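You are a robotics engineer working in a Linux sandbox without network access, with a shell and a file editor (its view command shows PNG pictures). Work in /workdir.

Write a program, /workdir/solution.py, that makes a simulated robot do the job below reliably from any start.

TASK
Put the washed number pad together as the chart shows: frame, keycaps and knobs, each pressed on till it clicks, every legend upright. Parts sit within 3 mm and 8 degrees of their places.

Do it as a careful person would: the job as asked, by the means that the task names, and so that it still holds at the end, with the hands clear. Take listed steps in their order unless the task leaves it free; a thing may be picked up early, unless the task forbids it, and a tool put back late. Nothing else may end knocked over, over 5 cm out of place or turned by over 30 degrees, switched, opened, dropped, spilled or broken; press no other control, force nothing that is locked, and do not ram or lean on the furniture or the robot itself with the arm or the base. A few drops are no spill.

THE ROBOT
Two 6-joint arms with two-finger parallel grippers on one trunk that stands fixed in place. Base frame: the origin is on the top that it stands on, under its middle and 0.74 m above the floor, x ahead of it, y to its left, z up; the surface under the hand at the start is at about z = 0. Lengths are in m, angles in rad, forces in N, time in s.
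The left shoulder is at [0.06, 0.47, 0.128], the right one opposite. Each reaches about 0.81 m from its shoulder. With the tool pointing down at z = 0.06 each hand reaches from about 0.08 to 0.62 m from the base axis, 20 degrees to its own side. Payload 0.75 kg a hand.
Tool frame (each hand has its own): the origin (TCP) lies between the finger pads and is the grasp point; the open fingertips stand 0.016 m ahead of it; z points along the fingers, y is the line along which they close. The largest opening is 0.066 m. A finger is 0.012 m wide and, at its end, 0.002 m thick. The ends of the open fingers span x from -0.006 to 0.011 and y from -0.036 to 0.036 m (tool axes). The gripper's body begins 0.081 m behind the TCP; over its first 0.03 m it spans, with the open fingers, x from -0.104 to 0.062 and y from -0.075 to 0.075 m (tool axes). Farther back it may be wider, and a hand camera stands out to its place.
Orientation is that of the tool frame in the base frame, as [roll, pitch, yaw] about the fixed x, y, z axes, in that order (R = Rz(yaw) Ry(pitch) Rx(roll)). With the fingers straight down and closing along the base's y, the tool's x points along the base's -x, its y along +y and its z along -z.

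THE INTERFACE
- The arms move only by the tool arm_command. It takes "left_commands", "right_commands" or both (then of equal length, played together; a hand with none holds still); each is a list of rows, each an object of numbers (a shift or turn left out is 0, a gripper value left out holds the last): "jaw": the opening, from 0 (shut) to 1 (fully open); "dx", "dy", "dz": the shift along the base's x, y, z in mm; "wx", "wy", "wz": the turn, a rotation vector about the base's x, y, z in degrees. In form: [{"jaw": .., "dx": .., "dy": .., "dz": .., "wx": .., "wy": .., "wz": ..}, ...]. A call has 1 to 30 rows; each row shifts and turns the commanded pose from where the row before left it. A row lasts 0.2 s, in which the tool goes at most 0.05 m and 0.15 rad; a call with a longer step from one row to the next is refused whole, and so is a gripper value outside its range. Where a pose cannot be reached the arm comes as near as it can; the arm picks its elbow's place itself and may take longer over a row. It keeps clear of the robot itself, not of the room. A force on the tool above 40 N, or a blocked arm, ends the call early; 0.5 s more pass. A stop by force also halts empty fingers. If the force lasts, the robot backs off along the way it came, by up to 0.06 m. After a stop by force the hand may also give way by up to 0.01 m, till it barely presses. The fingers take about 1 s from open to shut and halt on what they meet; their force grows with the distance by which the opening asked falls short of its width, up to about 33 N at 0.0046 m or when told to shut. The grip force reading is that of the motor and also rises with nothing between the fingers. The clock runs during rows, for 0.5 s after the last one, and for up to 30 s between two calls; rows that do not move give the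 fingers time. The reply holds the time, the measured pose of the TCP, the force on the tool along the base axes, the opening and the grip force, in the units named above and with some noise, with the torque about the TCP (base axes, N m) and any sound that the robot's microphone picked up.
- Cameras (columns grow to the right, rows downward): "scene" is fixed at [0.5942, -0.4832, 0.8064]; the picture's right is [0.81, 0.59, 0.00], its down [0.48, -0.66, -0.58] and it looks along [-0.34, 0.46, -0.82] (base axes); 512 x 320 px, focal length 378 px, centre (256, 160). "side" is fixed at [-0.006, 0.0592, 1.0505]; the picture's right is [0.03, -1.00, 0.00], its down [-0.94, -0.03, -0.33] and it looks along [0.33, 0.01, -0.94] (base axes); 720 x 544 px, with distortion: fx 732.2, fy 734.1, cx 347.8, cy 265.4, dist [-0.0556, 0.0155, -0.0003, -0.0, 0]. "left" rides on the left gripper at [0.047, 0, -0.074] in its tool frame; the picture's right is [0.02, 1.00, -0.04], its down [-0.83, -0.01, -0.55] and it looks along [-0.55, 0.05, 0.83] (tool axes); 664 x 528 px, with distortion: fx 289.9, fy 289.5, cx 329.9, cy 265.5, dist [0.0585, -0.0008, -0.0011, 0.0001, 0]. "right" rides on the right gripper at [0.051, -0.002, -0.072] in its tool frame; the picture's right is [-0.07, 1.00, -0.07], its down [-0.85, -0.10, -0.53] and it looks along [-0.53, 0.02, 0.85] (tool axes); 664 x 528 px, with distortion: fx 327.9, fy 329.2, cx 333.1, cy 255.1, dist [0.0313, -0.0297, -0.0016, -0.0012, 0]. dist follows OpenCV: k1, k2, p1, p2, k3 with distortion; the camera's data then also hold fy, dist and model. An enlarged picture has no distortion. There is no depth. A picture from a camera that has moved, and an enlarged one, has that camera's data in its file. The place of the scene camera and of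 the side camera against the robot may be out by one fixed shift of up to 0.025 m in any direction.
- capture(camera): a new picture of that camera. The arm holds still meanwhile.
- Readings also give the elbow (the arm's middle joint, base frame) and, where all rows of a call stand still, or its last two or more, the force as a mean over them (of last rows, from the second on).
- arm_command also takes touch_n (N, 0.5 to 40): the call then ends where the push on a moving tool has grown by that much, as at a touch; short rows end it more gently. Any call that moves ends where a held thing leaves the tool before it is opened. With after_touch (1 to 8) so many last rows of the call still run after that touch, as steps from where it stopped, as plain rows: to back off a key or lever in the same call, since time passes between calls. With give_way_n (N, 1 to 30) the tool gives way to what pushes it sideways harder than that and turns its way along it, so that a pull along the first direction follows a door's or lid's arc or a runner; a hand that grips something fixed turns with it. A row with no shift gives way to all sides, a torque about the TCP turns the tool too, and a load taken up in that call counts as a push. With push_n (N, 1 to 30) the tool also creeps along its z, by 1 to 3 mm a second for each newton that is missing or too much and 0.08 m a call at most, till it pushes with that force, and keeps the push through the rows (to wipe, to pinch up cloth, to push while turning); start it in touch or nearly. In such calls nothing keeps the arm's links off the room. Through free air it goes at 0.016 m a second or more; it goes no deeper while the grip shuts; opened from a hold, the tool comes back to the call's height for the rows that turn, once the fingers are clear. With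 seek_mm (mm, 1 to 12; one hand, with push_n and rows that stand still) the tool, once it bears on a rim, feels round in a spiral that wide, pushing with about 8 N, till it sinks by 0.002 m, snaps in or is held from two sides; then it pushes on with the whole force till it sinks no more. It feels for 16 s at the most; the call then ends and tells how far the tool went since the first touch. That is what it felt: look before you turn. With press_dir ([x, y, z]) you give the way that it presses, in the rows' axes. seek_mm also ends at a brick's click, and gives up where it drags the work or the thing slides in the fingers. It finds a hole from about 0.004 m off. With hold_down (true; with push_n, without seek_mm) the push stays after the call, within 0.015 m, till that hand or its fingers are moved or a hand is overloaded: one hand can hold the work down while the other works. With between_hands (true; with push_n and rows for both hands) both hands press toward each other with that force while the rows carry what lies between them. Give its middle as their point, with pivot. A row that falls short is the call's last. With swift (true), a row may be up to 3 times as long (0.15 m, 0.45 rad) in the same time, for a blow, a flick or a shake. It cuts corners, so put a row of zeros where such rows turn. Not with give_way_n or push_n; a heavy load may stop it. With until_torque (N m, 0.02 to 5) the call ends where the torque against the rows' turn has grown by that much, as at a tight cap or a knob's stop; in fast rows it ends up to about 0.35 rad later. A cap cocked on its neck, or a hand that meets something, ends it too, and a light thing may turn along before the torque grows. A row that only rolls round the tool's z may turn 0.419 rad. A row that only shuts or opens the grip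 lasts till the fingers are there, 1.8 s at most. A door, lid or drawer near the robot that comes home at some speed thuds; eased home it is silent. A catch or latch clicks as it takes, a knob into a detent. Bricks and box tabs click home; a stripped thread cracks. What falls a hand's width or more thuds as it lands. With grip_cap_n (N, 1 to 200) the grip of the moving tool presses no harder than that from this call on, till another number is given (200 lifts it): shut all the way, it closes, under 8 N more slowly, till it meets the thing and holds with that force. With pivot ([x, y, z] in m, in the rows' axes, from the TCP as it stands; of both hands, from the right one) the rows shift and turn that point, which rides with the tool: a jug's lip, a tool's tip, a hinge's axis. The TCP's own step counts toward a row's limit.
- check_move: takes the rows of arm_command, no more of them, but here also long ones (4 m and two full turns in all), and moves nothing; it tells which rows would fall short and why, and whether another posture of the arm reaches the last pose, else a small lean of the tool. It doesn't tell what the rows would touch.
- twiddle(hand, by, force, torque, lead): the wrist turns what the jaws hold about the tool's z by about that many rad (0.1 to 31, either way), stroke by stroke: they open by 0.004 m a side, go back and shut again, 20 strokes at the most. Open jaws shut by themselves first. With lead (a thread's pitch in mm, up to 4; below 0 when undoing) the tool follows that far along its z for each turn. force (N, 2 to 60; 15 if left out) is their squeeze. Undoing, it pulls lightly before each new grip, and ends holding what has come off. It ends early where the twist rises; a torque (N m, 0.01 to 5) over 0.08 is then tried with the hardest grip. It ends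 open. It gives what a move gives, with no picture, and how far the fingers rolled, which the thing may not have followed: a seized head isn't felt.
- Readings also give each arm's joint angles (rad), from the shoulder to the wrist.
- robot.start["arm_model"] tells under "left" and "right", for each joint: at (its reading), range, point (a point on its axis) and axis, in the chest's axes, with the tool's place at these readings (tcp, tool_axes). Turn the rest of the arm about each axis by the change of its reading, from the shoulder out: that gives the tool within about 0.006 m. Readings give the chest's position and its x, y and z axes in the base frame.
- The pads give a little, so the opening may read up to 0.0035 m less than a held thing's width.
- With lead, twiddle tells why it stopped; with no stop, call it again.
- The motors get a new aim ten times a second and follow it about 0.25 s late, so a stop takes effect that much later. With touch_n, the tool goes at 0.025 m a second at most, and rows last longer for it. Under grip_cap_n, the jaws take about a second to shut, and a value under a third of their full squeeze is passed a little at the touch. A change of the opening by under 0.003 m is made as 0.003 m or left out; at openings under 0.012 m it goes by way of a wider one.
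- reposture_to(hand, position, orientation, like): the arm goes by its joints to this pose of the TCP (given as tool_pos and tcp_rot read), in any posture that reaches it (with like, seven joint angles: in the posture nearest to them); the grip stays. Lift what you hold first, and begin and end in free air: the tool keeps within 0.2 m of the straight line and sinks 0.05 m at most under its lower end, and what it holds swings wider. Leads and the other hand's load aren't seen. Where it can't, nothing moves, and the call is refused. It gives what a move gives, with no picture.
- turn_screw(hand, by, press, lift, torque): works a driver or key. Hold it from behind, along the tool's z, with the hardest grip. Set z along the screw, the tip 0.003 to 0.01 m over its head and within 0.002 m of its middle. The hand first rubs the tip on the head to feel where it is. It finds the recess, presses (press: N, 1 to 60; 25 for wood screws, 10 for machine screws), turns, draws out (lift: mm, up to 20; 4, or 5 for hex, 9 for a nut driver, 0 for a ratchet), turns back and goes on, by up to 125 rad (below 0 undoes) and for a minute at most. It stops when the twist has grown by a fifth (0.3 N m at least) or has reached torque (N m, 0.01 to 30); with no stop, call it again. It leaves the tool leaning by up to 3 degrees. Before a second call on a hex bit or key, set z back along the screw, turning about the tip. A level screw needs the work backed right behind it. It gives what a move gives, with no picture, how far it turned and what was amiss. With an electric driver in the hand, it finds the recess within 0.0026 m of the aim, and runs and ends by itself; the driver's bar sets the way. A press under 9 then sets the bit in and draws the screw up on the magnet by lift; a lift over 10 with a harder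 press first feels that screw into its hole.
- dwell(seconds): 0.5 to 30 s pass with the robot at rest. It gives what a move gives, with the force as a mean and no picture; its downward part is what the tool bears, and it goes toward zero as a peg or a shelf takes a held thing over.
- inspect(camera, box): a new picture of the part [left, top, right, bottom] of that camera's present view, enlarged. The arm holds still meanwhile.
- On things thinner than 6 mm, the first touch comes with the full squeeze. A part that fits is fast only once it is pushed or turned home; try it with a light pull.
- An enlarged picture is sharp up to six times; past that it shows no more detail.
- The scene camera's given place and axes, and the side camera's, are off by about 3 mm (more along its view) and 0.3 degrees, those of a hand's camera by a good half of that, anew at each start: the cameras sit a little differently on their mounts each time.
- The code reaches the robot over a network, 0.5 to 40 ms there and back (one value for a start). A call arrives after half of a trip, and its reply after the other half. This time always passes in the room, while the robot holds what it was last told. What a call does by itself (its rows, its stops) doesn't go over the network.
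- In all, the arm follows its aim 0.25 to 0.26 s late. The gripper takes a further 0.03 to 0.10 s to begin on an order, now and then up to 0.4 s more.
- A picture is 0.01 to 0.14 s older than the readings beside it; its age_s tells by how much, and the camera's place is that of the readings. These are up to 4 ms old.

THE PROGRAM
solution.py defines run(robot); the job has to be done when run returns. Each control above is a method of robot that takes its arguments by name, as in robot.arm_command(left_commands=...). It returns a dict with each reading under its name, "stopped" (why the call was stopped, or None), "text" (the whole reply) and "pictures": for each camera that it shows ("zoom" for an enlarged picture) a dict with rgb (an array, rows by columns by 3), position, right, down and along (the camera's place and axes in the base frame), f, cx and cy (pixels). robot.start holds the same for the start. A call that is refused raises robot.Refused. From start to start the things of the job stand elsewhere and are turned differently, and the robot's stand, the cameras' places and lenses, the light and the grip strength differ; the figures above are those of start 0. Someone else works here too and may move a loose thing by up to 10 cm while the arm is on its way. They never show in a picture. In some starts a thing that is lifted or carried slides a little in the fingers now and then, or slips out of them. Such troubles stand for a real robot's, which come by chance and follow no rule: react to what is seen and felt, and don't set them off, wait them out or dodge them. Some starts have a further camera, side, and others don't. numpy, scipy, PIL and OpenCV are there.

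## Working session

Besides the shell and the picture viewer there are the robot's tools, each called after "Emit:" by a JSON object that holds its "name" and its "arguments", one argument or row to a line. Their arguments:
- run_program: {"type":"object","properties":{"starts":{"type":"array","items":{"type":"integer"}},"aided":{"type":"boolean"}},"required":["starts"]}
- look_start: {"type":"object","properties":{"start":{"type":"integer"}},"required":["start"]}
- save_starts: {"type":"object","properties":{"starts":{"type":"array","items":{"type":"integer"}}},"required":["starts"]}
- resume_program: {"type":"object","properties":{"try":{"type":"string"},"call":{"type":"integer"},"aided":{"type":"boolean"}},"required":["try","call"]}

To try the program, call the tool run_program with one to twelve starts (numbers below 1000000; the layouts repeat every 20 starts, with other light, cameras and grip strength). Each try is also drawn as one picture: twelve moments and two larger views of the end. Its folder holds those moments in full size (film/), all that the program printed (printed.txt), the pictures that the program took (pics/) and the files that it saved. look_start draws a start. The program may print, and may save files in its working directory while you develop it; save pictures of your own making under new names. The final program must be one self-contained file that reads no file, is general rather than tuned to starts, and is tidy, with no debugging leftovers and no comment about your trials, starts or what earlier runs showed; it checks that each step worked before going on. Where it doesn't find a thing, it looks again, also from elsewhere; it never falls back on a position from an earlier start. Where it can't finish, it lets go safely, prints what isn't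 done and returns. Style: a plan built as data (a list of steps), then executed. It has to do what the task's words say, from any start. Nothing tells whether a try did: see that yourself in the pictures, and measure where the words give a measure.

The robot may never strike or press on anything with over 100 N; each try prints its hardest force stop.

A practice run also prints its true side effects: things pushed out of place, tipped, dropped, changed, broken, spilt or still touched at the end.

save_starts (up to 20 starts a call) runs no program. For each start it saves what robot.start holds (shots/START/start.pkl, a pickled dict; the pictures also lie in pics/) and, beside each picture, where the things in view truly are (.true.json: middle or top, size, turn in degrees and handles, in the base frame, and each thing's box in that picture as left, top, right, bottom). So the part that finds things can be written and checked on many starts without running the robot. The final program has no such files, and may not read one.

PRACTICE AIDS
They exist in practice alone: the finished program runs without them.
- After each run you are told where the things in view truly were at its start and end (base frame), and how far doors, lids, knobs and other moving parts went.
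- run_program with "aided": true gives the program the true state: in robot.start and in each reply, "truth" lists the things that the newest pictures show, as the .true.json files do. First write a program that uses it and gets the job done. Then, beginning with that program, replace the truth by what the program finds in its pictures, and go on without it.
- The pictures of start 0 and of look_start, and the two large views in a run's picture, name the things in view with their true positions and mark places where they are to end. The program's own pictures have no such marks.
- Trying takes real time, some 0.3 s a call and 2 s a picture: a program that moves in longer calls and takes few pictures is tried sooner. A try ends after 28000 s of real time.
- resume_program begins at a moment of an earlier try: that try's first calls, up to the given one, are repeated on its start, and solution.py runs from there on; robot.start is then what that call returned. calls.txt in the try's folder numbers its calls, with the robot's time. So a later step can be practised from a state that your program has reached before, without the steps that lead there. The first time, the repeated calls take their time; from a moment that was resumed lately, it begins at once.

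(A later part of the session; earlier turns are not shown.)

```bash
cd /workdir && cat src/d_aparts.py src/d_arm.py
```

```text
# ---------------------------------------------------------------- the parts

# The parts' measures are those of a pad with this key pitch; `unit` is what one of them is in metres.
PITCH = 19.05
KEYS = {"Num": (0, 0), "/": (1, 0), "x": (2, 0), "-": (3, 0),
        "7": (0, 1), "8": (1, 1), "9": (2, 1), "+": (3, 1.5),
        "4": (0, 2), "5": (1, 2), "6": (2, 2),
        "1": (0, 3), "2": (1, 3), "3": (2, 3), "Enter": (3, 3.5),
        "0": (0.5, 4), "Del": (2, 4)}
LIGHT_INK = ("Num", "/", "x", "-", "+", "Enter")
SHAFTS = {"left knob": (-21.8, 65.6), "right knob": (21.8, 65.6)}
PINS = [(x, y) for x in (-43.85, 43.85) for y in (-52.55, 75.5)]
PLATE_HEIGHT = 21.3

# The outlines of the upright legends: loops of x, y bytes in twentieths of a unit, in base 85.
LEGENDS = {
    "Num": ";T_-h<Lv6^^X38W1?Law4;%s;0r~y%_3-fX?fUH- 9~~d)E9oo=E)X*mI1@b!J?Kj4Obb*MSrS|fUFl!vYUpYYWE)l<N)<#LJsvb2Efy#"
           "p mo1eYmgu18qUod;!06EE&@IO<#45x6rz`",
    "/": "9AyS&0%GB|<Fop*{<a=q",
    "x": "A3YpA03qQ$)HBsB@DkJW-sa=x{sJB5Deo%u4-hIYDlz",
    "-": "!#2Yp#vV2vI3YMTHaN#P",
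    "7": "I$_0N#Yo3S8%6#X?e^i(;Isj>1k(=m8xcE2",
    "8": "^aKk85dawX7~B=q3(fM)>(b`h<n8A8?Ee ^h^j$6GIj_6)OxM0UY%m>L}?y>_z {bSx;)K|(%$34m?)EeUu(+SD`!|}u8#njTm=ePm27Pu|"
         "LIn_JuGXg0K8xSfQG$=PaGE6I09$o",
    "9": "%AL%NH;y)+%%1 `AG{!6FnF#7atQA3=RMa_6zP1=osWA=soa7 0%GZ3)m6wv!!O7V(*ND~>+}2b4EY!X8UYpJ5ZDLN|IYBx<lo5J%*@!n;<"
         ")p)4z?x5Gut`*IV3MfB~%+*",
    "+": "`9SwQ_8-+9)C|`N^a%F^_vQ!V3+M|54hSp>E*L5u3?B+U",
    "4": "3_lI>3-H_U+Vu 2x7kSz1hIm3fB$P4z((@Ew(MxFxNxaMC?NFFYqk$EMW",
    "5": "&SJ*}<plN)2M!em8}Sy~3DEM;=-A=o!{Nf+$I;cm=C}a09lJ5gJKa6`I1DKt87BZK=^*Jv?Mg99GfXmICu0",
    "6": "%bv}RH;y=+HlWR* `wImN4+j_j8uc3G7TFHb1kL%+@zm$&>i_Tt {$t}>(@MuD#sA9Q*2w9(2DKcyEyXz4JMuULGY%>kA0H7S0V47p=M&`>"
         "=rQg-_C)|m3`ZI{GCVauE>I*|5@7",
    "1": "6=L>b%tg&E@I&=O_R;dq%+1Qm%d|YSKej&18_gHb",
    "2": "+gr;^#XZF{<1y(z@I?ek5<nF$3mfA0%G|=s!nQcJIMD0T^4}c;F&Z{4Ha#&+B3ln(^<w",
    "3": "_+#Z?)mF(y#W><K?L_xT2}ck?6*Lnj2_5bk?E>%s1^*HH8SNO|5Yzn6>($}s#O1=^$j;cl?6wBA8n`FEF~>O5JLop~Dg_k|B^56oH7YhZGf"
         "5{`5n%",
    "Enter": "E)OshHx)Y(Jqj)f Z5(GDVHjK+QyNt5U+-WHV-jr? GaV@zA`>6~C+|7yL-0rUK>0NDF8D0}NC8R)Ll^ @*CzH-51y!&l%C}+wR;8;}"
             "hr;?F{Yj@a_5T`40 3nvC0{~G@l1P})B3+xr^8u1bO5fB&?8W<5B5G4 l_{0(#O=lM!}q24q57c&qz1nR!3n<*q!6JMq8+6l!5_pT!z"
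             "c",
    "0": "{7MH%5J43)7#tY<6W|Qf0?+i&>)GV{<Q?cY@J0 `C{K&&q~E8#Q(|O*2U<!0JIvrEY3FUI2bcKCsGq%",
    "Del": "5Dym_BN{6eE(t6K5(W 7$pcF{}cQL{_q3k4BZ;pDcLsQJ?k*-C*>RD66_HAKKwomHybY^CM5 t}Mwa(k0m%+W*z`%j>`Btm>;O nmd@=#"
           "M;u`-Q(!*?gQ=?<|^7W%sB Q$SHYQQTnKW87msU_b",
}


class Part:
    """A part to be pressed on. Its origin is in its underside; `pose` is where it was last seen.

    Heights over the pad's plate: it rests loosely at `rests` and is fast at `home`; `approach` lists pairs of heights,
    at which it is looked at and lined up on its way down. In the fingers it takes a force of `push`.
    """

    turns = [0.0]

    def __init__(self, name, unit, centre, height, rests, home, approach, push, travel=0.0, leeway=1.5):
        self.name, self.unit, self.push = name, unit, push
        self.pose, self.seated, self.fast, self.failures = None, False, False, 0
        self.centre, self.approach = np.array(centre) * unit, np.array(approach) * unit
        self.height, self.rests, self.home, self.travel, self.leeway = np.array([height, rests, home, travel, leeway]) * unit

    def place(self):
        """Its origin on the pad, once it is seated."""
        return np.r_[self.centre, self.home if self.fast else self.rests]

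    def seat(self, pad, z):
        return pad @ shift(*self.centre, z)

    def corners(self):
        return np.vstack(self.solids)

    def radius(self):
        return norm(self.corners()[:, :2]).max()

    def distance(self, T, points):
        """How far these points are from its footprint at T."""
        return from_box(act(inv(T), points), self.corners())

    def presses(self):
        """Yields where the fingertips can press on it, the tool's yaw, its opening, and a cost."""
        for yaw in np.arange(0, 360, 30) * DEG:
            yield self.height * UP, yaw, 0.0, 0.0

    def measure(self, view, T, radius, turn, tilt_doubt):
        """Its pose in a view, within that distance and so many degrees of T, or None."""
        yaws = np.linspace(-turn, turn, 1 + 2 * int(turn / 4)) * DEG
        T, share = locate(view, self.shape, T, yaws, radius, 0.04, tilt_doubt)
        return T if share > 0.5 else None


class Cap(Part):
    def __init__(self, key, unit):
        column, row = KEYS[key]
        super().__init__(key, unit, ((column - 1.5) * PITCH, (2 - row) * PITCH), 12, 7.7, 6.7, [(13.5, 9)], 29, 4)
        x, y = self.stretch = [PITCH * (place % 1) for place in KEYS[key]]
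        low, top = (oblong(-a - x, a + x, -a - y, a + y, z) * unit for a, z in ((9, 0), (7.05, 12)))
        self.solids = [np.vstack([low, top])]
        self.outline, self.shape = Shape().wall(low, top).block(low, top), Shape().wall(low, top)
        loops = [np.frombuffer(base64.b85decode(text), np.int8).reshape(-1, 2) for text in LEGENDS[key].split()]
        for loop in loops:
            self.shape.loop(np.c_[loop / 20, np.full(len(loop), 12)] * unit)
        ink = cv2.fillPoly(np.zeros((264, 264), np.float32), [loop * [1, -1] + 132 for loop in loops], 1)
        ink = cv2.GaussianBlur(cv2.resize(ink, (44, 44), interpolation=cv2.INTER_AREA), (0, 0), 0.9)
        self.ink = self.pattern(ink) * (1 if key in LIGHT_INK else -1)

    @staticmethod
    def pattern(image):
        image = image - cv2.GaussianBlur(image, (0, 0), 8)
        return (image - image.mean()) / (image.std() + 1e-6)

    def likeness(self, view, T):
        """How well the top of a cap at T shows this legend, from -1 to 1."""
        face = view.flat(T @ shift(z=self.height), 6.6 * self.unit, 44)[..., 1]
        return np.mean(self.pattern(face) * self.ink)

    def read(self, view, T):
        """The likeness and the pose of the best way round for this legend."""
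        quarters = (0, 2) if any(self.stretch) else (0, 1, 2, 3)
        poses = [T @ pose(rz(k * np.pi / 2)) for k in quarters]
        return max(((self.likeness(view, P), P) for P in poses), key=lambda item: item[0])

    def measure(self, view, T, radius, turn, tilt_doubt):
        yaws = np.linspace(-turn, turn, 1 + 2 * int(turn / 5)) * DEG
        for shape in (self.outline, self.shape):
            _, seen = self.read(view, locate(view, shape, T, yaws, radius, 0.04, tilt_doubt)[0])
            seen, share = fit([view], self.shape, seen, np.array([0.005] * 3 + [tilt_doubt / 2] * 2 + [0.1]), (5, 3))
            if share > 0.55 and self.likeness(view, seen) > 0.62:
                return seen
        return None

    def grips(self):
        """Yields the fingertips' place, the tool's yaw, the width there, and a cost."""
        for k in range(4):
            yield 6.5 * self.unit * UP, k * np.pi / 2, (15.9 + 2 * self.stretch[1 - k % 2]) * self.unit, 0.0


class Knob(Part):
    turns = np.arange(0, 360, 30) * DEG

    def __init__(self, name, unit):
        super().__init__(name, unit, SHAFTS[name], 15, 10.9, 8.2, [(21, 18.5)], 4, leeway=3)
        low, top = ring(8.9, 0, n=32) * unit, ring(8.9, 14.1, n=32) * unit
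        self.solids = [np.vstack([low, top])]
        self.outline = self.shape = Shape().wall(low, top, True).block(low[::8], top[::8]).block(low[4::8], top[4::8])
        self.rim = Shape().loop(top)

    def likeness(self, view, T):
        """How well a plain light disc shows at T, from -1 to 1."""
        face = np.log(view.flat(T @ shift(z=14.1 * self.unit), 12 * self.unit, 48)[..., 0] + 6)
        inside = norm(np.dstack(np.indices(face.shape)) - 23.5) < 17.8
        return np.corrcoef(face.ravel(), inside.ravel())[0, 1]

    def measure(self, view, T, radius, turn, tilt_doubt):
        seen = super().measure(view, T, radius, 0, 0.001)
        return None if seen is None else pose(T[:3, :3], seen[:3, 3])

    def grips(self):
        for yaw in self.turns:
            yield 6 * self.unit * UP, yaw, 17.8 * self.unit, 0.0


class Frame(Part):
    def __init__(self, unit):
        super().__init__("frame", unit, (0, 0), 7.6, 2.1, 0.45, [(21, 19), (8.5, 5.5)], 2, leeway=3.5)
        outer = [oblong(-48.55, 48.55, -57.4, 81.4, z) * unit for z in (0, 7.6)]
        window = [oblong(-39.6, 39.6, -49.05, 49.05, z) * unit for z in (0, 7.6)]
        self.outer, self.window = outer[1], window[1]
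        self.outline = self.shape = Shape().wall(*outer).wall(*(loop[::-1] for loop in window))
        for k in range(4):
            self.shape.block(*(np.array([a[k - 1], a[k], b[k], b[k - 1]]) for a, b in zip(outer, window)))
        self.solids = self.shape.blocks.reshape(4, 8, 3)
        for centre in SHAFTS.values():
            self.shape.loop(ring(4.12, 7.6, centre) * unit)
        for centre in PINS:
            self.shape.loop(ring(2.02, 7.6, centre, 8) * unit)

    def corners(self):
        return np.vstack([np.linspace(self.outer[k - 1], self.outer[k], 6) for k in range(4)]) - self.height * UP

    def distance(self, T, points):
        return np.maximum(super().distance(T, points), -from_box(act(inv(T), points), self.window))

    def presses(self):
        """Pressed at one side it only tips, so the open fingers bridge a corner of its window."""
        for side in (-1, 1):
            for angle in np.array([30, 45, 60]) * DEG:
                x, y = np.array([42.5, 52.5]) * self.unit - (WIDE / 2 + MM) * np.array([np.sin(angle), np.cos(angle)])
                for flip in (0, np.pi):
                    yield np.array([side * x, y, self.height]), side * angle + flip, WIDE, abs(angle - 45 * DEG)

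    def grips(self):
        for side in (-1, 1):
            for facing in (-1, 1):
                for y in (-28, -3, 25):
                    yield (np.array([side * 44.08, y, 1.6]) * self.unit, -facing * np.pi / 2, 8.95 * self.unit,
                           abs(y - 11 - 14 * facing) / 40)
            yield np.array([0, -53.2, 1.6]) * self.unit, (1 + side) * np.pi / 2, 8.35 * self.unit, 1.5
            yield np.array([0, 65.2, 1.6]) * self.unit, (1 + side) * np.pi / 2, 32.35 * self.unit, 1.5


def pad_shape(unit, seated=()):
    """The pad's edges with these parts on it. Its origin is the middle of the keys, on the plate."""
    shape, names = Shape(), [part.name for part in seated]
    for part in seated:
        shape.join(part.outline, part.place())
    if "frame" not in names:
        shape.loop(oblong(-38.9, 38.9, -48.4, 48.4, 0) * unit).loop(oblong(-48.6, 48.6, -57.2, 80.8, -1.1) * unit)
    for key, (column, row) in KEYS.items():
        if key not in names:
            shape.loop((oblong(-3.25, 3.25, -2.8, 2.8, 6) + [(column - 1.5) * PITCH, (2 - row) * PITCH, 0]) * unit)
    for name, centre in SHAFTS.items():
        if "frame" in names and name not in names:
            shape.loop(ring(1.3, 16.6, centre, 6) * unit)
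    return shape


# ---------------------------------------------------------------- an arm

class Trouble(Exception):
    """A step didn't go as it should."""


class Arm:
    """An arm with its gripper and camera. Its poses are true ones: `offsets` corrects the joints' readings.

    Friction and weight let each joint trail its aim, the more the farther the arm reaches; the aims make up for that.
    """

    SAG = np.array([[0, 0.28, -0.42, 0, -0.2, 0], [0, -3.46, 0, 0, 0.4, 0]]) * DEG
    SLACK = np.array([[0.3, 0.7, 1.2, 0.3, 0.6, 0.35], [0, 3.1, -0.75, 0, -0.3, 0]]) * DEG
    MOST_DRIFT = np.array([0.35, 0.6, 0.9, 1, 0.8, 0.8]) * DEG
    STIFFNESS = 260.0

    def __init__(self, robot, name):
        self.robot, self.name, self.reading = robot, name, robot.start
        model, joints = robot.start["arm_model"][name], [0, 1, 3, 4, 5, 6]
        shoulder, elbow, wrist = np.array(model["point"])[[1, 3, 5]]
        self.shoulder = shoulder + robot.start["chest position"]
        self.links = norm(np.diff([shoulder, elbow, wrist, model["tcp"]], axis=0))
        bend = np.arccos(unit(elbow - shoulder)[2]) - model["at"][1]
        self.limits = np.array(model["range"])[joints] + np.array([[0, bend, -bend, 0, 0, 0]]).T
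        self.optics = robot.start["pictures"][name]
        axes = Rotation.from_matrix(np.transpose([self.optics[axis] for axis in ("right", "down", "along")]))
        self.lens = inv(self.read_pose()) @ pose(axes.as_matrix(), self.optics["position"])
        self.offsets, self.table_tint = np.zeros(6), np.zeros(2)
        self.aim, self.pinned, self.drift, self.snaps = self.read_pose(), False, np.zeros(6), 0

    def ask(self, control, **arguments):
        reply = getattr(self.robot, control)(**arguments)
        self.snaps += any("snap" in line or "click" in line for line in reply["text"].split("\n") if "heard" in line)
        return reply

    def pin_aim(self):
        """Makes the robot's own aim equal to ours, at the start and after a stop: rows only tell it differences."""
        self.reading = self.ask(
            "reposture_to", hand=self.name, position=self.aim[:3, 3].tolist(), like=self.read("joint angles").tolist(),
            orientation=Rotation.from_matrix(self.aim[:3, :3]).as_euler("xyz").tolist())
        self.pinned, self.drift = True, np.zeros(6)

    def read(self, what):
        return np.array(self.reading[f"{self.name}_{what}"])

    def read_pose(self):
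        return pose(Rotation.from_euler("xyz", self.read("tcp_rot")).as_matrix(), self.read("tool_pos"))

    def joints(self):
        return self.ik(self.read_pose()) + self.offsets

    def tool(self):
        return self.fk(self.joints())

    def gap(self):
        return float(self.read("finger_gap"))

    def elbow_and_wrist(self, q):
        pitches = np.array([q[1], q[1] + q[2]])
        links = np.c_[np.sin(pitches), [0, 0], np.cos(pitches)] * self.links[:2, None]
        return self.shoulder + np.cumsum(links, 0) @ rz(q[0]).T

    def fk(self, q):
        R = rz(q[0]) @ rot([0, q[1] + q[2], 0]) @ rz(q[3]) @ rot([0, q[4], 0]) @ rz(q[5])
        return pose(R, self.elbow_and_wrist(q)[1] + self.links[2] * R[:, 2])

    def ik(self, T):
        upper, fore, hand = self.links
        wrist = T[:3, 3] - hand * T[:3, 2] - self.shoulder
        heading = np.arctan2(wrist[1], wrist[0])
        elbow = np.arccos(np.clip((wrist @ wrist - upper ** 2 - fore ** 2) / (2 * upper * fore), -1, 1))
        lift = np.arctan2(norm(wrist[:2]), wrist[2]) - np.arctan2(fore * np.sin(elbow), upper + fore * np.cos(elbow))
        M = (rz(heading) @ rot([0, lift + elbow, 0])).T @ T[:3, :3]
        return np.array([heading, lift, elbow, np.arctan2(M[1, 2], M[0, 2]), np.arccos(np.clip(M[2, 2], -1, 1)),
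                         np.arctan2(M[2, 1], -M[2, 0])])

    def reaches(self, q, reserve=1.0):
        inside = np.all(q > self.limits[:, 0] + 0.15 * reserve) and np.all(q < self.limits[:, 1] - 0.15 * reserve)
        return inside and q[2] > 0.36 * reserve and q[4] > 0.3 * reserve

    def rows(self, aims, split=True):
        """The rows that lead through these aims, and the aim that they end at."""
        rows, at = [], self.aim
        for aim in aims:
            step = np.r_[(aim - at)[:3, 3] / MM, rotvec(aim[:3, :3] @ at[:3, :3].T) / DEG]
            count = split * int(max(norm(step[:3]) / 48, norm(step[3:]) / 8.4)) + 1
            step = np.round(step / count, 1)
            rows += [dict(zip(("dx", "dy", "dz", "wx", "wy", "wz"), step.tolist())) for _ in range(count)]
            at = pose(rot(step[3:] * DEG * count) @ at[:3, :3], at[:3, 3] + step[:3] * MM * count)
        return rows, at

    def accepts(self, path):
        """Asks the robot whether it can go through these joint angles."""
        picks = np.unique(np.round(np.linspace(0, len(path) - 1, 28)).astype(int))
        rows, _ = self.rows([self.fk(path[i] - self.offsets) for i in picks], split=False)
        return "short" not in self.ask("check_move", **{self.name + "_commands": rows})["text"]

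    def send(self, aims, gap=None, **options):
        rows, self.aim = self.rows(aims)
        if gap is not None:
            rows[0]["jaw"] = float(np.clip(gap / WIDE, 0, 1))
        for first in range(0, len(rows), 30):
            self.reading = self.ask("arm_command", **{self.name + "_commands": rows[first:first + 30]}, **options)
            if self.reading["stopped"] or "out of reach" in self.reading["text"]:
                self.aim, self.pinned = self.read_pose(), False
                raise Trouble(f"the {self.name} arm stopped: {self.reading['stopped'] or 'out of reach'}")

    def lag(self):
        return self.ik(self.aim) + self.offsets - self.joints()

    def slack(self, q):
        """The least and the most by which each joint trails its aim at rest."""
        reach = np.array([1, norm((self.elbow_and_wrist(q)[1] - self.shoulder)[:2])])
        return reach @ self.SAG + self.drift + np.outer([-0.5, 0.5], reach @ self.SLACK)

    def drive(self, aims, gap=None):
        """Sends aims through free air, and learns from the joints that moved where their slack ends."""
        before, last = self.joints(), [self.ik(aim) for aim in [self.aim] + aims][-5:]
        self.send(aims, gap)
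        moved, lag, (low, high) = self.joints() - before, self.lag(), self.slack(self.joints())
        rose = np.where(len(aims) > 4, 2 * lag > low + high, moved > 0)
        sure = (abs(moved) > 0.08 * DEG) & ((last[-1] > last[0]) == rose)
        self.drift += lag - np.where(sure, np.where(rose, high, low), np.clip(lag, low, high))
        self.drift = np.clip(self.drift, -self.MOST_DRIFT, self.MOST_DRIFT)

    def aims_for(self, path):
        """The aims that lead through these joint angles, first taking up the slack of each joint that has to move."""
        at, lead, aims = self.joints(), self.lag(), []
        for q in path:
            moves, (low, high) = abs(q - at) > 0.05 * DEG, self.slack(q)
            lead = np.where(moves, np.where(q > at, high, low), np.clip(lead, low, high))
            aims += [] if aims else [at + lead]
            at = np.where(moves, q, at)
            aims.append(at + lead)
        return [self.fk(q - self.offsets) for q in aims]

    def follow(self, path, gap=None):
        self.drive(self.aims_for(path), gap)

    def straight(self, T):
        start = self.tool()
        way, turn = (T - start)[:3, 3], rotvec(T[:3, :3] @ start[:3, :3].T)
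        count = int(max(norm(way) / (12 * MM), norm(turn) / (5 * DEG))) + 3
        shares = np.sin(np.arange(1, count + 1) / count * np.pi / 2)
        return [self.ik(pose(rot(turn * u) @ start[:3, :3], start[:3, 3] + way * u)) for u in shares]

    def line(self, T, gap=None):
        self.follow(self.straight(T), gap)

    def withdraw(self, T, gap=None):
        """Goes from T straight up and then back into free air."""
        self.line(above(T))
        self.line(hover(T), gap)
        if not self.pinned:
            self.line(shift(z=0.02) @ hover(T))
            self.pin_aim()

    def jacobian(self, q, point):
        return np.array([act(self.fk(q + d), point) - act(self.fk(q), point) for d in np.eye(6) * 1e-5]).T / 1e-5

    def nudge(self, way, point=TIP, height_weight=0.3):
        """Shifts a point of the tool by a few millimetres. It doesn't turn the aim, as small turns come out roughly."""
        q, lag = self.joints(), self.lag()
        axes, (low, high) = rz(q[0]), self.slack(q)
        per_metre = np.array([self.ik(shift(*axis * 1e-4) @ self.aim) - self.ik(self.aim) for axis in axes.T]) / 1e-4
        J = self.jacobian(q, point)
        grid = np.stack(np.meshgrid(*[np.linspace(-1, 1, n) for n in (33, 21, 33)]), -1).reshape(-1, 3)
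        best = np.linalg.lstsq(per_metre.T[:3], ((low + high) / 2 - lag)[:3], rcond=None)[0] + way @ axes
        for span in ([8, 6, 20], [1, 0.6, 2]):
            steps = best + grid * span * MM
            lags, cost = lag + steps @ per_metre, 1e-4 * norm(steps) ** 2
            for doubt in np.outer([-0.04, 0.04], high - low):
                moves = lags - np.clip(lags, low - doubt, high + doubt)
                cost += norm((moves @ J.T - way) * [1, 1, height_weight]) ** 2
            best = steps[cost.argmin()]
        self.drive([shift(*axes @ best * u) @ self.aim for u in (0.5, 0.8, 0.95, 1)])

    def miss(self, T, point=TIP):
        """The way from where that point of the tool is to where it would be at T."""
        return act(T, point) - act(self.tool(), point)

    def settle(self, T, sideways=0.5 * MM, height=1 * MM, point=TIP, tries=8):
        for _ in range(tries):
            way = self.miss(T, point)
            if norm(way[:2]) < sideways and abs(way[2]) < height:
                break
            self.nudge(way, point, sideways / height)
            sideways, height = sideways * 1.1, height * 1.1

    def bear(self, T, force):
        """Pushes straight down with that force, at T or lower."""
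        q, start = self.ik(shift(z=min(0, -self.miss(T)[2])) @ T), self.ik(self.aim)
        sinks = np.clip((self.ik(shift(z=-MM) @ self.fk(q)) - q) / (0.02 * DEG), -1, 1)
        low, high = self.slack(q)
        goal = q - self.offsets + low + (high - low) * (1 + sinks) / 2 - self.jacobian(q, TIP)[2] * force / self.STIFFNESS
        self.send([self.fk(start + (goal - start) * u) for u in (0.35, 0.7, 1, 1)])

    def press(self, T, most, leeway=np.inf):
        """Goes down to T and pushes ever harder, up to that force or till something snaps; then eases off.

        It gives up where a fair push leaves it more than `leeway` over T.
        """
        snaps = self.snaps
        try:
            self.send(self.aims_for(self.straight(T)))
            for force in np.arange(most % 5, most + 1, 5):
                if self.snaps > snaps or (force > 12 and self.miss(T)[2] < -leeway):
                    break
                self.bear(T, force)
            q = self.joints()
            self.send([self.fk(q - self.offsets + self.slack(q).mean(0))])
        except Trouble:
            pass

    def open_to(self, gap, **options):
        self.send([self.aim] * 3, gap, **options)

    def picture(self, corner, share, gap):
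        """An enlarged part of the camera's view, given in shares of the whole, with fingers at that gap masked."""
        size = np.array(self.optics["rgb"].shape[1::-1])
        box = [int(v) for v in (*(size * corner), *(size * np.add(corner, share)))]
        view = View(self.ask("inspect", camera=self.name, box=box)["pictures"]["zoom"], self.tool() @ self.lens)
        view.arm, view.joints = self, self.joints() - self.offsets
        for hull in () if gap is None else finger_hulls(gap):
            view.hide(act(self.tool(), hull))
        return view

    def look(self, points, squeeze=0.0):
        """A picture enlarged round these points. `squeeze` is how far the pads give; None leaves the fingers in."""
        size = np.array(self.optics["rgb"].shape[1::-1])
        X = act(inv(self.tool() @ self.lens), points)
        px = X[:, :2] / np.maximum(X[:, 2:], 0.01) * self.optics["f"] + [self.optics["cx"], self.optics["cy"]]
        px = np.clip(px / size, 0, [1, 0.6])
        share = np.clip(np.ptp(px, axis=0).max(), 1 / 6, 1)
        corner = np.clip((px.max(0) + px.min(0) - share) / 2, 0, 1 - share)
        return self.picture(corner, share, None if squeeze is None else self.gap() + squeeze)

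    def look_round(self):
        """Three pictures side by side, of all that shows in front of the fingers."""
        return [self.picture((left, 0), 0.37, self.gap()) for left in (0, 0.315, 0.63)]

    def find_fingertips(self):
        """Corrects the camera's place on the hand by where it sees the open fingertips."""
        tool, shape = self.tool(), fingertips(self.gap())
        tips = [act(tool, [4 * MM, side * self.gap() / 2, 16 * MM]) for side in (-1, 1)]
        views = [self.look([tip + 4 * MM * UP], None) for tip in tips]
        rays = [unit(view.rays(view.project(tip) + hunt(view, shape, [tool], 5 * MM, 0.15 * MM)[0][1]))
                for view, tip in zip(views, tips)]
        across = [np.eye(3) - np.outer(ray, ray) for ray in rays]
        way = np.linalg.solve(sum(across), sum(A @ (views[0].pose[:3, 3] - tip) for A, tip in zip(across, tips)))
        seen, share = fit(views, shape, shift(*way) @ tool, np.array([0.01] * 3 + [0.002] * 3), (10, 5, 3, 2))
        way = act(inv(tool) @ seen, TIP) - TIP
        if share < 0.5 or norm(way) > 10 * MM:
            return False
        self.lens = shift(*-way) @ self.lens
        return True
```

```bash
cd /workdir && cat src/g_bench.py src/h_job.py
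```

```text
# ---------------------------------------------------------------- the bench: where things are

class Bench:
    """Both arms, the room, and what is known of the pad and the loose parts."""

    LOOKOUTS = [(0.25, 0), (0.36, 0), (0.36, -17), (0.36, -32), (0.14, 0), (0.03, 0)]

    def __init__(self, robot):
        self.arms = [Arm(robot, "left"), Arm(robot, "right")]
        self.room, self.unit, self.parts = Room(), 0.97 * MM, {}
        self.parked = set()

    def move(self, arm, T, gap=None, load=()):
        path = self.room.route(arm, T, load)
        if path is None:
            raise Trouble(f"the {arm.name} arm has no free way")
        arm.follow(path, gap)

    def park(self, arm):
        if arm not in self.parked:
            self.move(arm, hold([0.28, arm.shoulder[1] * 0.92, 0.22], 0), WIDE)
            self.parked.add(arm)

    def use(self, arm):
        self.park(self.arms[arm is self.arms[0]])
        self.parked.discard(arm)

    def lookout(self, arm, x, lean, aside=0.24):
        return hold([x, np.sign(arm.shoulder[1]) * aside, 0.27], 0, lean * DEG)

    def wake(self):
        for arm in self.arms:
            arm.line(self.lookout(arm, *self.LOOKOUTS[0]), WIDE)
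            arm.pin_aim()
            for aside in (0.15, 0.3, 0.2):
                if arm.find_fingertips():
                    break
                arm.line(self.lookout(arm, 0.3, 0, aside))

    def overview(self, aside=0.24):
        """Pictures of the whole table, by both arms."""
        views = []
        for arm in self.arms:
            self.use(arm)
            own = []
            for x, lean in self.LOOKOUTS:
                self.move(arm, self.lookout(arm, x, lean, aside), WIDE)
                own += arm.look_round()
            arm.table_tint = np.median(np.vstack([tint(v.rgb[::8, ::8][v.clear[::8, ::8] > 0]) for v in own]), 0)
            views += own
        return views

    def peer(self, arm, point, distance, yaw=None, margin=0.02):
        """Brings the camera to that distance from a point, as nearly over it as the arm can. Tells whether it could."""
        self.use(arm)
        heading = np.arctan2(*(point - arm.shoulder)[1::-1])
        yaw = -arm.joints()[5] if yaw is None else yaw
        options = [(tilt + 0.3 * abs(turn), way, tilt * DEG, turn * DEG) for tilt in (0, 12, 24, 36, 48, 60)
                   for way in heading + np.arange(8 if tilt else 1) * np.pi / 4 for turn in (0, 25, -25, 60, -60, 120, -120, 180)]
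        for _, way, tilt, turn in sorted(options):
            R = rz(way) @ rot([0, -tilt, 0]) @ rz(heading + yaw + turn - way) @ rot([0, np.pi, 0])
            T = pose(R, point) @ shift(*-arm.lens[:3, 3]) @ shift(0.14 * distance, 0, -distance)
            q = arm.ik(T)
            if arm.reaches(q) and self.room.clearances(arm, q)[:2].min() > margin:
                path = self.room.route(arm, T)
                if path:
                    arm.follow(path)
                    return True
        return False

    def spot_pad(self, views):
        """Finds the bare pad from above, to a centimetre or two."""
        spots = {arm: Mosaic([v for v in views if v.arm is arm], 0.025).switches() for arm in self.arms}
        middle = max(spots.values(), key=lambda spot: spot[0])[1] - 0.007 * UP
        for arm in sorted(self.arms, key=lambda arm: norm(arm.shoulder - middle)):
            if self.peer(arm, middle, 0.33, 0, 0.04):
                view = arm.look(middle + ring(0.12))
                pad, share = locate(view, pad_shape(self.unit), shift(*middle), np.arange(0, 360, 5) * DEG, 0.06, 0.05)
                if share > 0.6:
                    return level(pad)
        return None

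    def calibrate(self):
        """Looks at the pad from many sides, and solves for the joints' offsets and the pad's pose and size."""
        sights, pad = [], self.room.pad
        for number, arm in enumerate(self.arms):
            guess, doubt = pad, 0.04
            for distance, yaw in ((0.26, 0), (0.2, -80), (0.17, -150), (0.15, 0), (0.17, 75), (0.2, 150)):
                if self.peer(arm, pad[:3, 3], distance, yaw * DEG, 0.04):
                    view = arm.look(act(guess, ring(0.075 + doubt, 0, (0, 0.012))))
                    seen, share = locate(view, pad_shape(self.unit), guess, np.arange(-16, 17, 4) * DEG, doubt, 0.04, 0.06)
                    if share > 0.7:
                        sights.append((number, view.joints, inv(view.pose) @ seen))
                        guess, doubt = seen, 0.025
        if len(sights) < 4:
            raise Trouble("the pad doesn't show clearly")

        def misses(x):
            truth = pad @ pose(rz(x[15]), x[12:15])
            found = [x[:12] / np.tile([0.004, 0.005, 0.005, 0.02, 0.02, 0.1], 2)]
            for number, joints, seen in sights:
                arm = self.arms[number]
                camera = arm.fk(joints + x[6 * number:6 * number + 6]) @ arm.lens
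                off = inv(truth) @ camera @ pose(seen[:3, :3], seen[:3, 3] * (1 + x[16]))
                found += [off[:3, 3] / (0.4 * MM), rotvec(off[:3, :3]) / 0.003]
            return np.concatenate(found)

        x = least_squares(misses, np.zeros(17), loss="soft_l1", x_scale="jac").x
        self.arms[0].offsets, self.arms[1].offsets = x[:6], x[6:12]
        self.unit *= 1 + x[16]
        self.room.pad = pad @ pose(rz(x[15]), x[12:15])
        self.room.table = self.room.pad[2, 3] - PLATE_HEIGHT * self.unit

    def map_room(self, views):
        mosaic = Mosaic(views, self.room.table)
        self.room.bounds, chart = mosaic.table_bounds(), mosaic.chart()
        if chart:
            self.room.chart, self.room.chart_width = chart

    def survey(self):
        self.wake()
        for aside in (0.24, 0.15, 0.3):
            views = self.overview(aside)
            self.map_room(views)
            self.room.pad = self.spot_pad(views)
            if self.room.pad is not None:
                break
        else:
            raise Trouble("the pad isn't to be seen")
        self.calibrate()
        for view in views:
            view.pose = view.arm.fk(view.joints + view.arm.offsets) @ view.arm.lens
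        self.map_room(views)
        parts = [Frame(self.unit), *(Cap(key, self.unit) for key in KEYS), *(Knob(name, self.unit) for name in SHAFTS)]
        self.parts = {part.name: part for part in parts}
        self.take_stock(views)

    def seated(self, but=None):
        return [part for part in self.parts.values() if part.seated and part is not but]

    def loose(self):
        return [part for part in self.parts.values() if not part.seated]

    def take_stock(self, views):
        """Notes where the loose parts stand, from pictures of the whole table."""
        room, frame = self.room, self.parts["frame"]
        mosaic = Mosaic(views, room.table + 8 * MM)
        allowed = (room.from_chart(mosaic.points) > 0) & (room.from_pad(mosaic.points) > 0)
        for part in self.loose():
            part.pose = None
        T = None if frame.seated else mosaic.frame(frame, allowed)
        if T is not None:
            frame.pose = shift(z=-8 * MM) @ T
            allowed &= frame.distance(T, mosaic.points) > 2 * MM
        allowed &= (room.from_walls(mosaic.points) > -0.02) & (mosaic.points[..., 0] > -0.04)
        for arm in self.arms:
            allowed &= room.from_robot(arm, mosaic.points) > 0
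        sorts, sightings = list(self.parts.values())[1:-1], []
        for place in mosaic.blobs(allowed):
            showing = [view for view in views if view.shows(place + ring(15 * MM)).all()]
            for view in sorted(showing, key=lambda view: norm(view.pose[:3, 3] - place))[:2]:
                sighting = identify(view, place - 8 * MM * UP, sorts)
                sightings += [sighting] if sighting else []
                if sighting and sighting[0] > 0.9:
                    break
        for _, part, T in sorted(sightings, key=lambda item: -item[0]):
            alike = [self.parts[name] for name in SHAFTS] if part.name in SHAFTS else [part]
            missing = [part for part in alike if part.pose is None]
            if missing and self.room_round(T[None, :3, 3], None) > 0:
                missing[0].pose = level(T)

    def room_round(self, points, but):
        """How far these points are from all parts but one, seen from above."""
        return min([part.distance(part.pose, points).min() for part in self.parts.values()
                    if part is not but and part.pose is not None], default=1.0)

    def search(self, part):
        for aside in (0.24, 0.15, 0.3):
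            self.take_stock(self.overview(aside))
            if part.pose is not None:
                return
        raise Trouble(f"{part.name} isn't to be seen")

    def note_pad(self, pad):
        self.room.pad = pad
        for part in self.seated():
            part.pose = pad @ shift(*part.place())

    def see_pad(self, arm, part=None, radius=8 * MM, turn=4):
        """Measures the pad from where the arm is; `part` may hide some of it. Tells whether it was there."""
        view = arm.look(act(self.room.pad, ring(0.085 + radius, 0.01, (0, 0.012))))
        for solid in part.solids if part else ():
            view.hide(act(part.pose, solid + unit(solid - solid.mean(0)) * 1.5 * MM))
        pad, share = locate(view, pad_shape(self.unit, self.seated(part)), level(self.room.pad),
                            np.arange(-turn, turn + 1, 4) * DEG, radius, 0.04 * (turn < 30))
        if share > 0.6:
            self.note_pad(pad)
        return share > 0.6

    def search_pad(self, arm):
        for yaw in (0, 90, -60):
            if self.peer(arm, self.room.pad[:3, 3], 0.34, yaw * DEG) and self.see_pad(arm, None, 0.12, 180):
                return
        raise Trouble("the pad isn't to be seen")


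# ---------------------------------------------------------------- the job

class Grip:
    """A way to hold a part: `tool` is the tool's pose in the part's frame."""

    def __init__(self, arm, point, yaw, lean, width):
        self.arm, self.lean, self.width, self.tool = arm, lean, width, hold(point, yaw, lean)
        self.take_cost = self.seat_cost = np.inf
        self.seat_turn = 0.0

    def fingers(self, T, spare):
        return act(T @ self.tool, [TIP + [x, side * (self.width / 2 + spare), 0] for side in (-1, 1) for x in (-0.006, 0.006)])


class Job(Bench):
    LEANS = np.array([0, 10, -10, 18, -18, 26, -26, 35, -35, 45, -45]) * DEG
    TRIES = 8

    def __init__(self, robot):
        super().__init__(robot)
        self.random, self.held, self.unknown = np.random.default_rng(0), None, np.zeros((0, 3))

    # -------- choosing how to hold a part

    def strain(self, arm, T):
        """How awkward it is to work at T; infinite where it can't be done."""
        q = arm.ik(T)
        if not (arm.reaches(q) and arm.reaches(arm.ik(hover(T)), 0.8)):
            return np.inf
        furniture, body, _ = self.room.clearances(arm, q)
        if furniture < 6 * MM or body < -15 * MM:
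            return np.inf
        return max(0, 0.03 - furniture) / 0.008 + max(0, 0.03 - body) / 0.012 + max(0, 0.6 - q[2]) * 4

    def can_reach(self, arm, T):
        """Near its own body, the robot has the last word."""
        if self.room.clearances(arm, arm.ik(T))[1] > 0.04:
            return True
        self.use(arm)
        return self.room.route(arm, hover(T), then=[T, shift(z=-4 * MM) @ T]) is not None

    def grips(self, part, skews=(0,)):
        pad, grips = self.room.pad, []
        for arm in self.arms:
            for point, yaw, width, cost in part.grips():
                for lean in self.LEANS:
                    for skew in skews:
                        grip = Grip(arm, point + abs(np.sin(lean)) * part.lean_rise * UP, yaw + skew * DEG, lean, width)
                        T = part.pose @ grip.tool
                        grip.take_cost = self.strain(arm, T) + abs(lean) / (25 * DEG) + abs(skew) / 15
                        grip.take_cost += 2 * (self.room_round(grip.fingers(part.pose, 7 * MM), part) < 2 * MM)
                        grip.take_cost += 2 * (self.room.from_pad(act(T, HAND)).min() < 0)
                        for turn in () if skew else part.turns:
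                            seat = part.seat(pad, part.rests) @ pose(rz(turn))
                            in_view = act(inv(pad) @ seat @ grip.tool, [0.035, 0, 0.016]) - [0, 0.012, 0]
                            total = self.strain(arm, seat @ grip.tool) + cost + abs(lean) / (10 * DEG) + norm(in_view[:2]) / 0.06
                            if total < grip.seat_cost:
                                crowded = self.room_round(grip.fingers(seat, 4 * MM), part) < 0
                                grip.seat_cost, grip.seat_turn = total + 0.3 * crowded, turn
                        grips.append(grip)
        return grips

    def seat_tool(self, part, grip, z):
        return part.seat(self.room.pad, z) @ pose(rz(grip.seat_turn)) @ grip.tool

    def choose(self, part):
        """The grip to take a part with, and the pose to lay it down at first, if it can't go straight to its seat."""
        def first(grips, cost, *checks):
            ranked = sorted((grip for grip in grips if cost(grip) < np.inf), key=lambda g: cost(g) + self.doubt(part))
            return next((grip for grip in ranked[:40] if all(check(grip) for check in checks)), None)

        def takes(grip):
            return self.can_reach(grip.arm, part.pose @ grip.tool)

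        def seats(grip):
            return self.can_reach(grip.arm, self.seat_tool(part, grip, part.home))

        grips = self.grips(part)
        direct = first(grips, lambda grip: grip.take_cost + grip.seat_cost, takes, seats)
        best = min(grip.take_cost for grip in grips) + min(grip.seat_cost for grip in grips)
        if direct and direct.take_cost + direct.seat_cost < best + 3:
            return direct, None
        taking = (first(grips, lambda grip: grip.take_cost, takes)
                  or first(self.grips(part, (15, -15, 30, -30, 45)), lambda grip: grip.take_cost, takes))
        spot = self.free_spot(part, taking, sorted(grips, key=lambda grip: grip.seat_cost)[:4]) if taking else None
        if spot is not None:
            return taking, spot
        if direct:
            return direct, None
        raise Trouble(f"no arm can bring {part.name} to its place")

    def doubt(self, part):
        """A random cost that grows with each failure, so that a retry goes about it differently."""
        return self.random.uniform(0, 0.7 * part.failures)

    def free_spot(self, part, grip, next_grips=()):
        """A clear pose on the table where this grip can leave the part and one of the next grips can take it."""
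        room, found = self.room, []
        others = np.vstack([act(other.pose, other.corners()) for other in self.loose()
                            if other is not part and other.pose is not None] + [self.unknown])
        for x, y, yaw in np.ndindex(17, 29, 12):
            T = pose(rz(yaw * 30 * DEG), [0.1 + 0.02 * x, 0.02 * y - 0.28, room.table])
            outline = np.vstack([act(T, part.corners()), grip.fingers(T, 0.01)])
            free = min(part.distance(T, others).min(initial=1), room.from_pad(outline).min() - 0.005,
                       room.from_chart(outline).min() - 0.02, room.from_robot(grip.arm, outline).min() - 0.02)
            if free > 6 * MM:
                stretch = max(norm((act(T @ g.tool, TIP) - g.arm.shoulder)[:2]) for g in (grip, *next_grips[:1]))
                found.append((max(0, 0.03 - free) / 0.008 + max(0, stretch - 0.5) / 0.03
                              + norm(T[:3, 3] - part.pose[:3, 3]) / 0.3, T))
        best = (np.inf, None)
        for cost, T in sorted(found, key=lambda item: item[0])[:1200]:
            def effort(g):
                return self.strain(g.arm, T @ g.tool) + 4 * (self.room_round(g.fingers(T, 8 * MM), part) < 3 * MM)

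            if cost < best[0]:
                cost += effort(grip) + min([effort(g) + g.seat_cost - next_grips[0].seat_cost for g in next_grips], default=0)
                best = min(best, (cost, T), key=lambda item: item[0])
        return best[1]

    # -------- handling a part

    def see(self, arm, part, radius, turn, squeeze=0.0):
        """Measures a part near where it should be. Tells whether it was there."""
        view = arm.look(act(part.pose, ring(part.radius() + radius, part.height / 2)), squeeze)
        for tilt_doubt in (0.003, 0.05):
            T = part.measure(view, part.pose, radius, turn, tilt_doubt)
            if T is not None:
                part.pose = T
                return True
        return False

    def see_in_hand(self, part, grip):
        arm = grip.arm
        expected = part.pose = arm.tool() @ inv(grip.tool)
        if arm.gap() < grip.width / 3 or not self.see(arm, part, 6 * MM, 8, SQUEEZE):
            raise Trouble(f"{part.name} isn't in the hand as it should be")
        grip.tool = inv(part.pose) @ arm.tool()
        if abs(yaw_of(inv(expected) @ part.pose)) > 45 * DEG:
            raise Trouble(f"{part.name} is turned otherwise than it seemed")

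    def take(self, part, grip):
        arm, expected = grip.arm, part.pose
        self.use(arm)
        self.move(arm, hover(expected @ grip.tool), grip.width + 14 * MM)
        if not self.see(arm, part, 12 * MM, 10):
            part.pose = None
            raise Trouble(f"{part.name} isn't where it was")
        if abs(yaw_of(inv(expected) @ part.pose)) > 15 * DEG:
            raise Trouble(f"{part.name} is turned otherwise than it seemed")
        T = level(part.pose) @ grip.tool
        arm.line(above(T))
        arm.line(shift(z=MM) @ T)
        arm.settle(T, 0.9 * MM, 0.7 * MM, tries=5)
        if arm.miss(T)[2] < -3 * MM:
            raise Trouble(f"the fingers don't get down beside {part.name}")
        arm.open_to(0)
        if arm.gap() < grip.width / 3:
            raise Trouble(f"the fingers missed {part.name}")
        self.held, part.seated = grip, False
        arm.withdraw(T)

    def carry(self, part, grip, T):
        self.move(grip.arm, hover(T), load=[act(inv(grip.tool), part.corners())])

    def let_go(self, grip):
        arm = grip.arm
        T = arm.tool()
        arm.open_to(max(arm.gap() + SQUEEZE + 1.2 * MM, 12.2 * MM))
        self.held = None
        arm.withdraw(T, grip.width + 18 * MM)

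    def lay_down(self, part, grip, spot):
        self.carry(part, grip, spot @ grip.tool)
        grip.arm.line(shift(z=5 * MM) @ spot @ grip.tool)
        grip.arm.press(spot @ grip.tool, 2)
        self.let_go(grip)
        part.pose = spot
        if not self.see(grip.arm, part, 12 * MM, 45):
            part.pose = None

    def line_up(self, part, grip, scatter):
        """Brings the held part right over its seat. Tells whether the pad was where it should be."""
        arm, aside = grip.arm, shift(*self.random.uniform(-scatter, scatter, 2))
        self.carry(part, grip, self.seat_tool(part, grip, 2 * MM))
        for looks_at, settles_at in [(None, None), *part.approach]:
            if looks_at:
                arm.line(self.seat_tool(part, grip, looks_at))
            self.see_in_hand(part, grip)
            if not self.see_pad(arm, part):
                return False
            if settles_at:
                arm.settle(aside @ self.seat_tool(part, grip, settles_at), 0.5 * MM, 1.2 * MM, inv(grip.tool)[:3, 3])
        return True

    def set_on_seat(self, part, grip):
        """Pushes the held part onto its seat. It lets go only once the part has sunk onto it."""
        arm, snaps = grip.arm, grip.arm.snaps
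        for attempt in range(5):
            if not self.line_up(part, grip, 0.3 * MM * attempt):
                arm.withdraw(arm.tool())
                self.search_pad(arm)
                continue
            T = self.seat_tool(part, grip, part.rests - part.travel)
            if arm.snaps == snaps:
                arm.press(T, part.push, part.leeway)
            part.seated = part.fast = arm.snaps > snaps
            if part.fast or arm.miss(T)[2] > -part.leeway:
                self.let_go(grip)
                return self.look_over(arm, part)
            arm.withdraw(T)
        raise Trouble(f"{part.name} doesn't go onto its seat")

    def look_over(self, arm, part):
        """Checks that a part sits on its seat, the right way round."""
        part.pose, part.seated = self.room.pad @ shift(*part.place()), part.fast
        if not self.see(arm, part, 8 * MM, 10):
            part.pose = part.pose if part.fast else None
            raise Trouble(f"{part.name} isn't to be seen on its seat")
        seen = part.pose
        self.see_pad(arm, part)
        if not self.on_seat(part, seen):
            raise Trouble(f"{part.name} sits askew")
        part.seated = True

    def on_seat(self, part, T):
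        off = inv(part.seat(self.room.pad, part.rests)) @ T
        upright = len(part.turns) > 1 or abs(yaw_of(off)) < 6 * DEG
        return upright and norm(off[:2, 3]) < 1.6 * MM and off[2, 3] < part.leeway + 0.5 * MM

    def press_home(self, part):
        """Presses on a seated part with the fingertips, harder and harder."""
        def tool(z):
            return part.seat(self.room.pad, z) @ on_part

        options = []
        for arm in self.arms:
            for point, yaw, gap, cost in part.presses():
                for lean in self.LEANS:
                    on_part = hold(point - rz(yaw) @ rot([0, lean, 0]) @ [np.sign(lean) * 6 * MM, 0, 0], yaw, lean)
                    turn = norm(arm.ik(tool(part.rests)) - arm.joints())
                    total = cost + self.strain(arm, tool(part.home)) + abs(lean) / (10 * DEG) + turn / 3 + self.doubt(part)
                    options += [(total, arm, on_part, gap)] if total < np.inf else []
        for _, arm, on_part, gap in sorted(options, key=lambda option: option[0]):
            if self.can_reach(arm, tool(part.home - part.travel)):
                break
        else:
            raise Trouble(f"no arm can press on {part.name}")
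        self.use(arm)
        self.move(arm, hover(tool(part.rests)), gap)
        if not self.see_pad(arm):
            self.search_pad(arm)
            raise Trouble("the pad wasn't where it should be")
        snaps = arm.snaps
        arm.line(tool(part.rests + 5 * MM))
        arm.settle(tool(part.rests + 3 * MM), 1.2 * MM, 2 * MM, tries=4)
        arm.press(tool(part.rests - part.travel), 34, part.leeway + 2 * MM)
        arm.withdraw(tool(part.home), max(gap, 40 * MM))
        part.fast = arm.snaps > snaps
        self.look_over(arm, part)
        if not part.fast:
            raise Trouble(f"{part.name} didn't click")

    def recover(self, part):
        """Lays down what is still held, and gets the hands into free air."""
        grip = self.held
        if grip and part.fast:
            self.let_go(grip)
        for arm in self.arms:
            if not arm.pinned or act(arm.tool(), TIP)[2] < self.room.table + 0.05:
                arm.withdraw(arm.tool())
        if self.held and grip.arm.gap() < grip.width / 3:
            self.held = part.pose = None
        elif self.held:
            self.lay_down(part, grip, self.free_spot(part, grip))

    # -------- the steps

    def advance(self, part):
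        """Does the next thing that a part needs, by the state that it was last seen in."""
        if part.pose is None:
            self.search(part)
        elif part.seated:
            self.press_home(part)
        else:
            grip, spot = self.choose(part)
            self.take(part, grip)
            if spot is None:
                self.set_on_seat(part, grip)
            else:
                self.lay_down(part, grip, spot)

    def mount(self, name):
        part, upset = self.parts[name], False
        for _ in range(2 * self.TRIES):
            try:
                if upset:
                    self.recover(part)
                upset = False
                if part.fast or part.failures >= self.TRIES:
                    return
                self.advance(part)
            except Trouble as trouble:
                print(trouble)
                part.failures, upset = part.failures + 1, True
```

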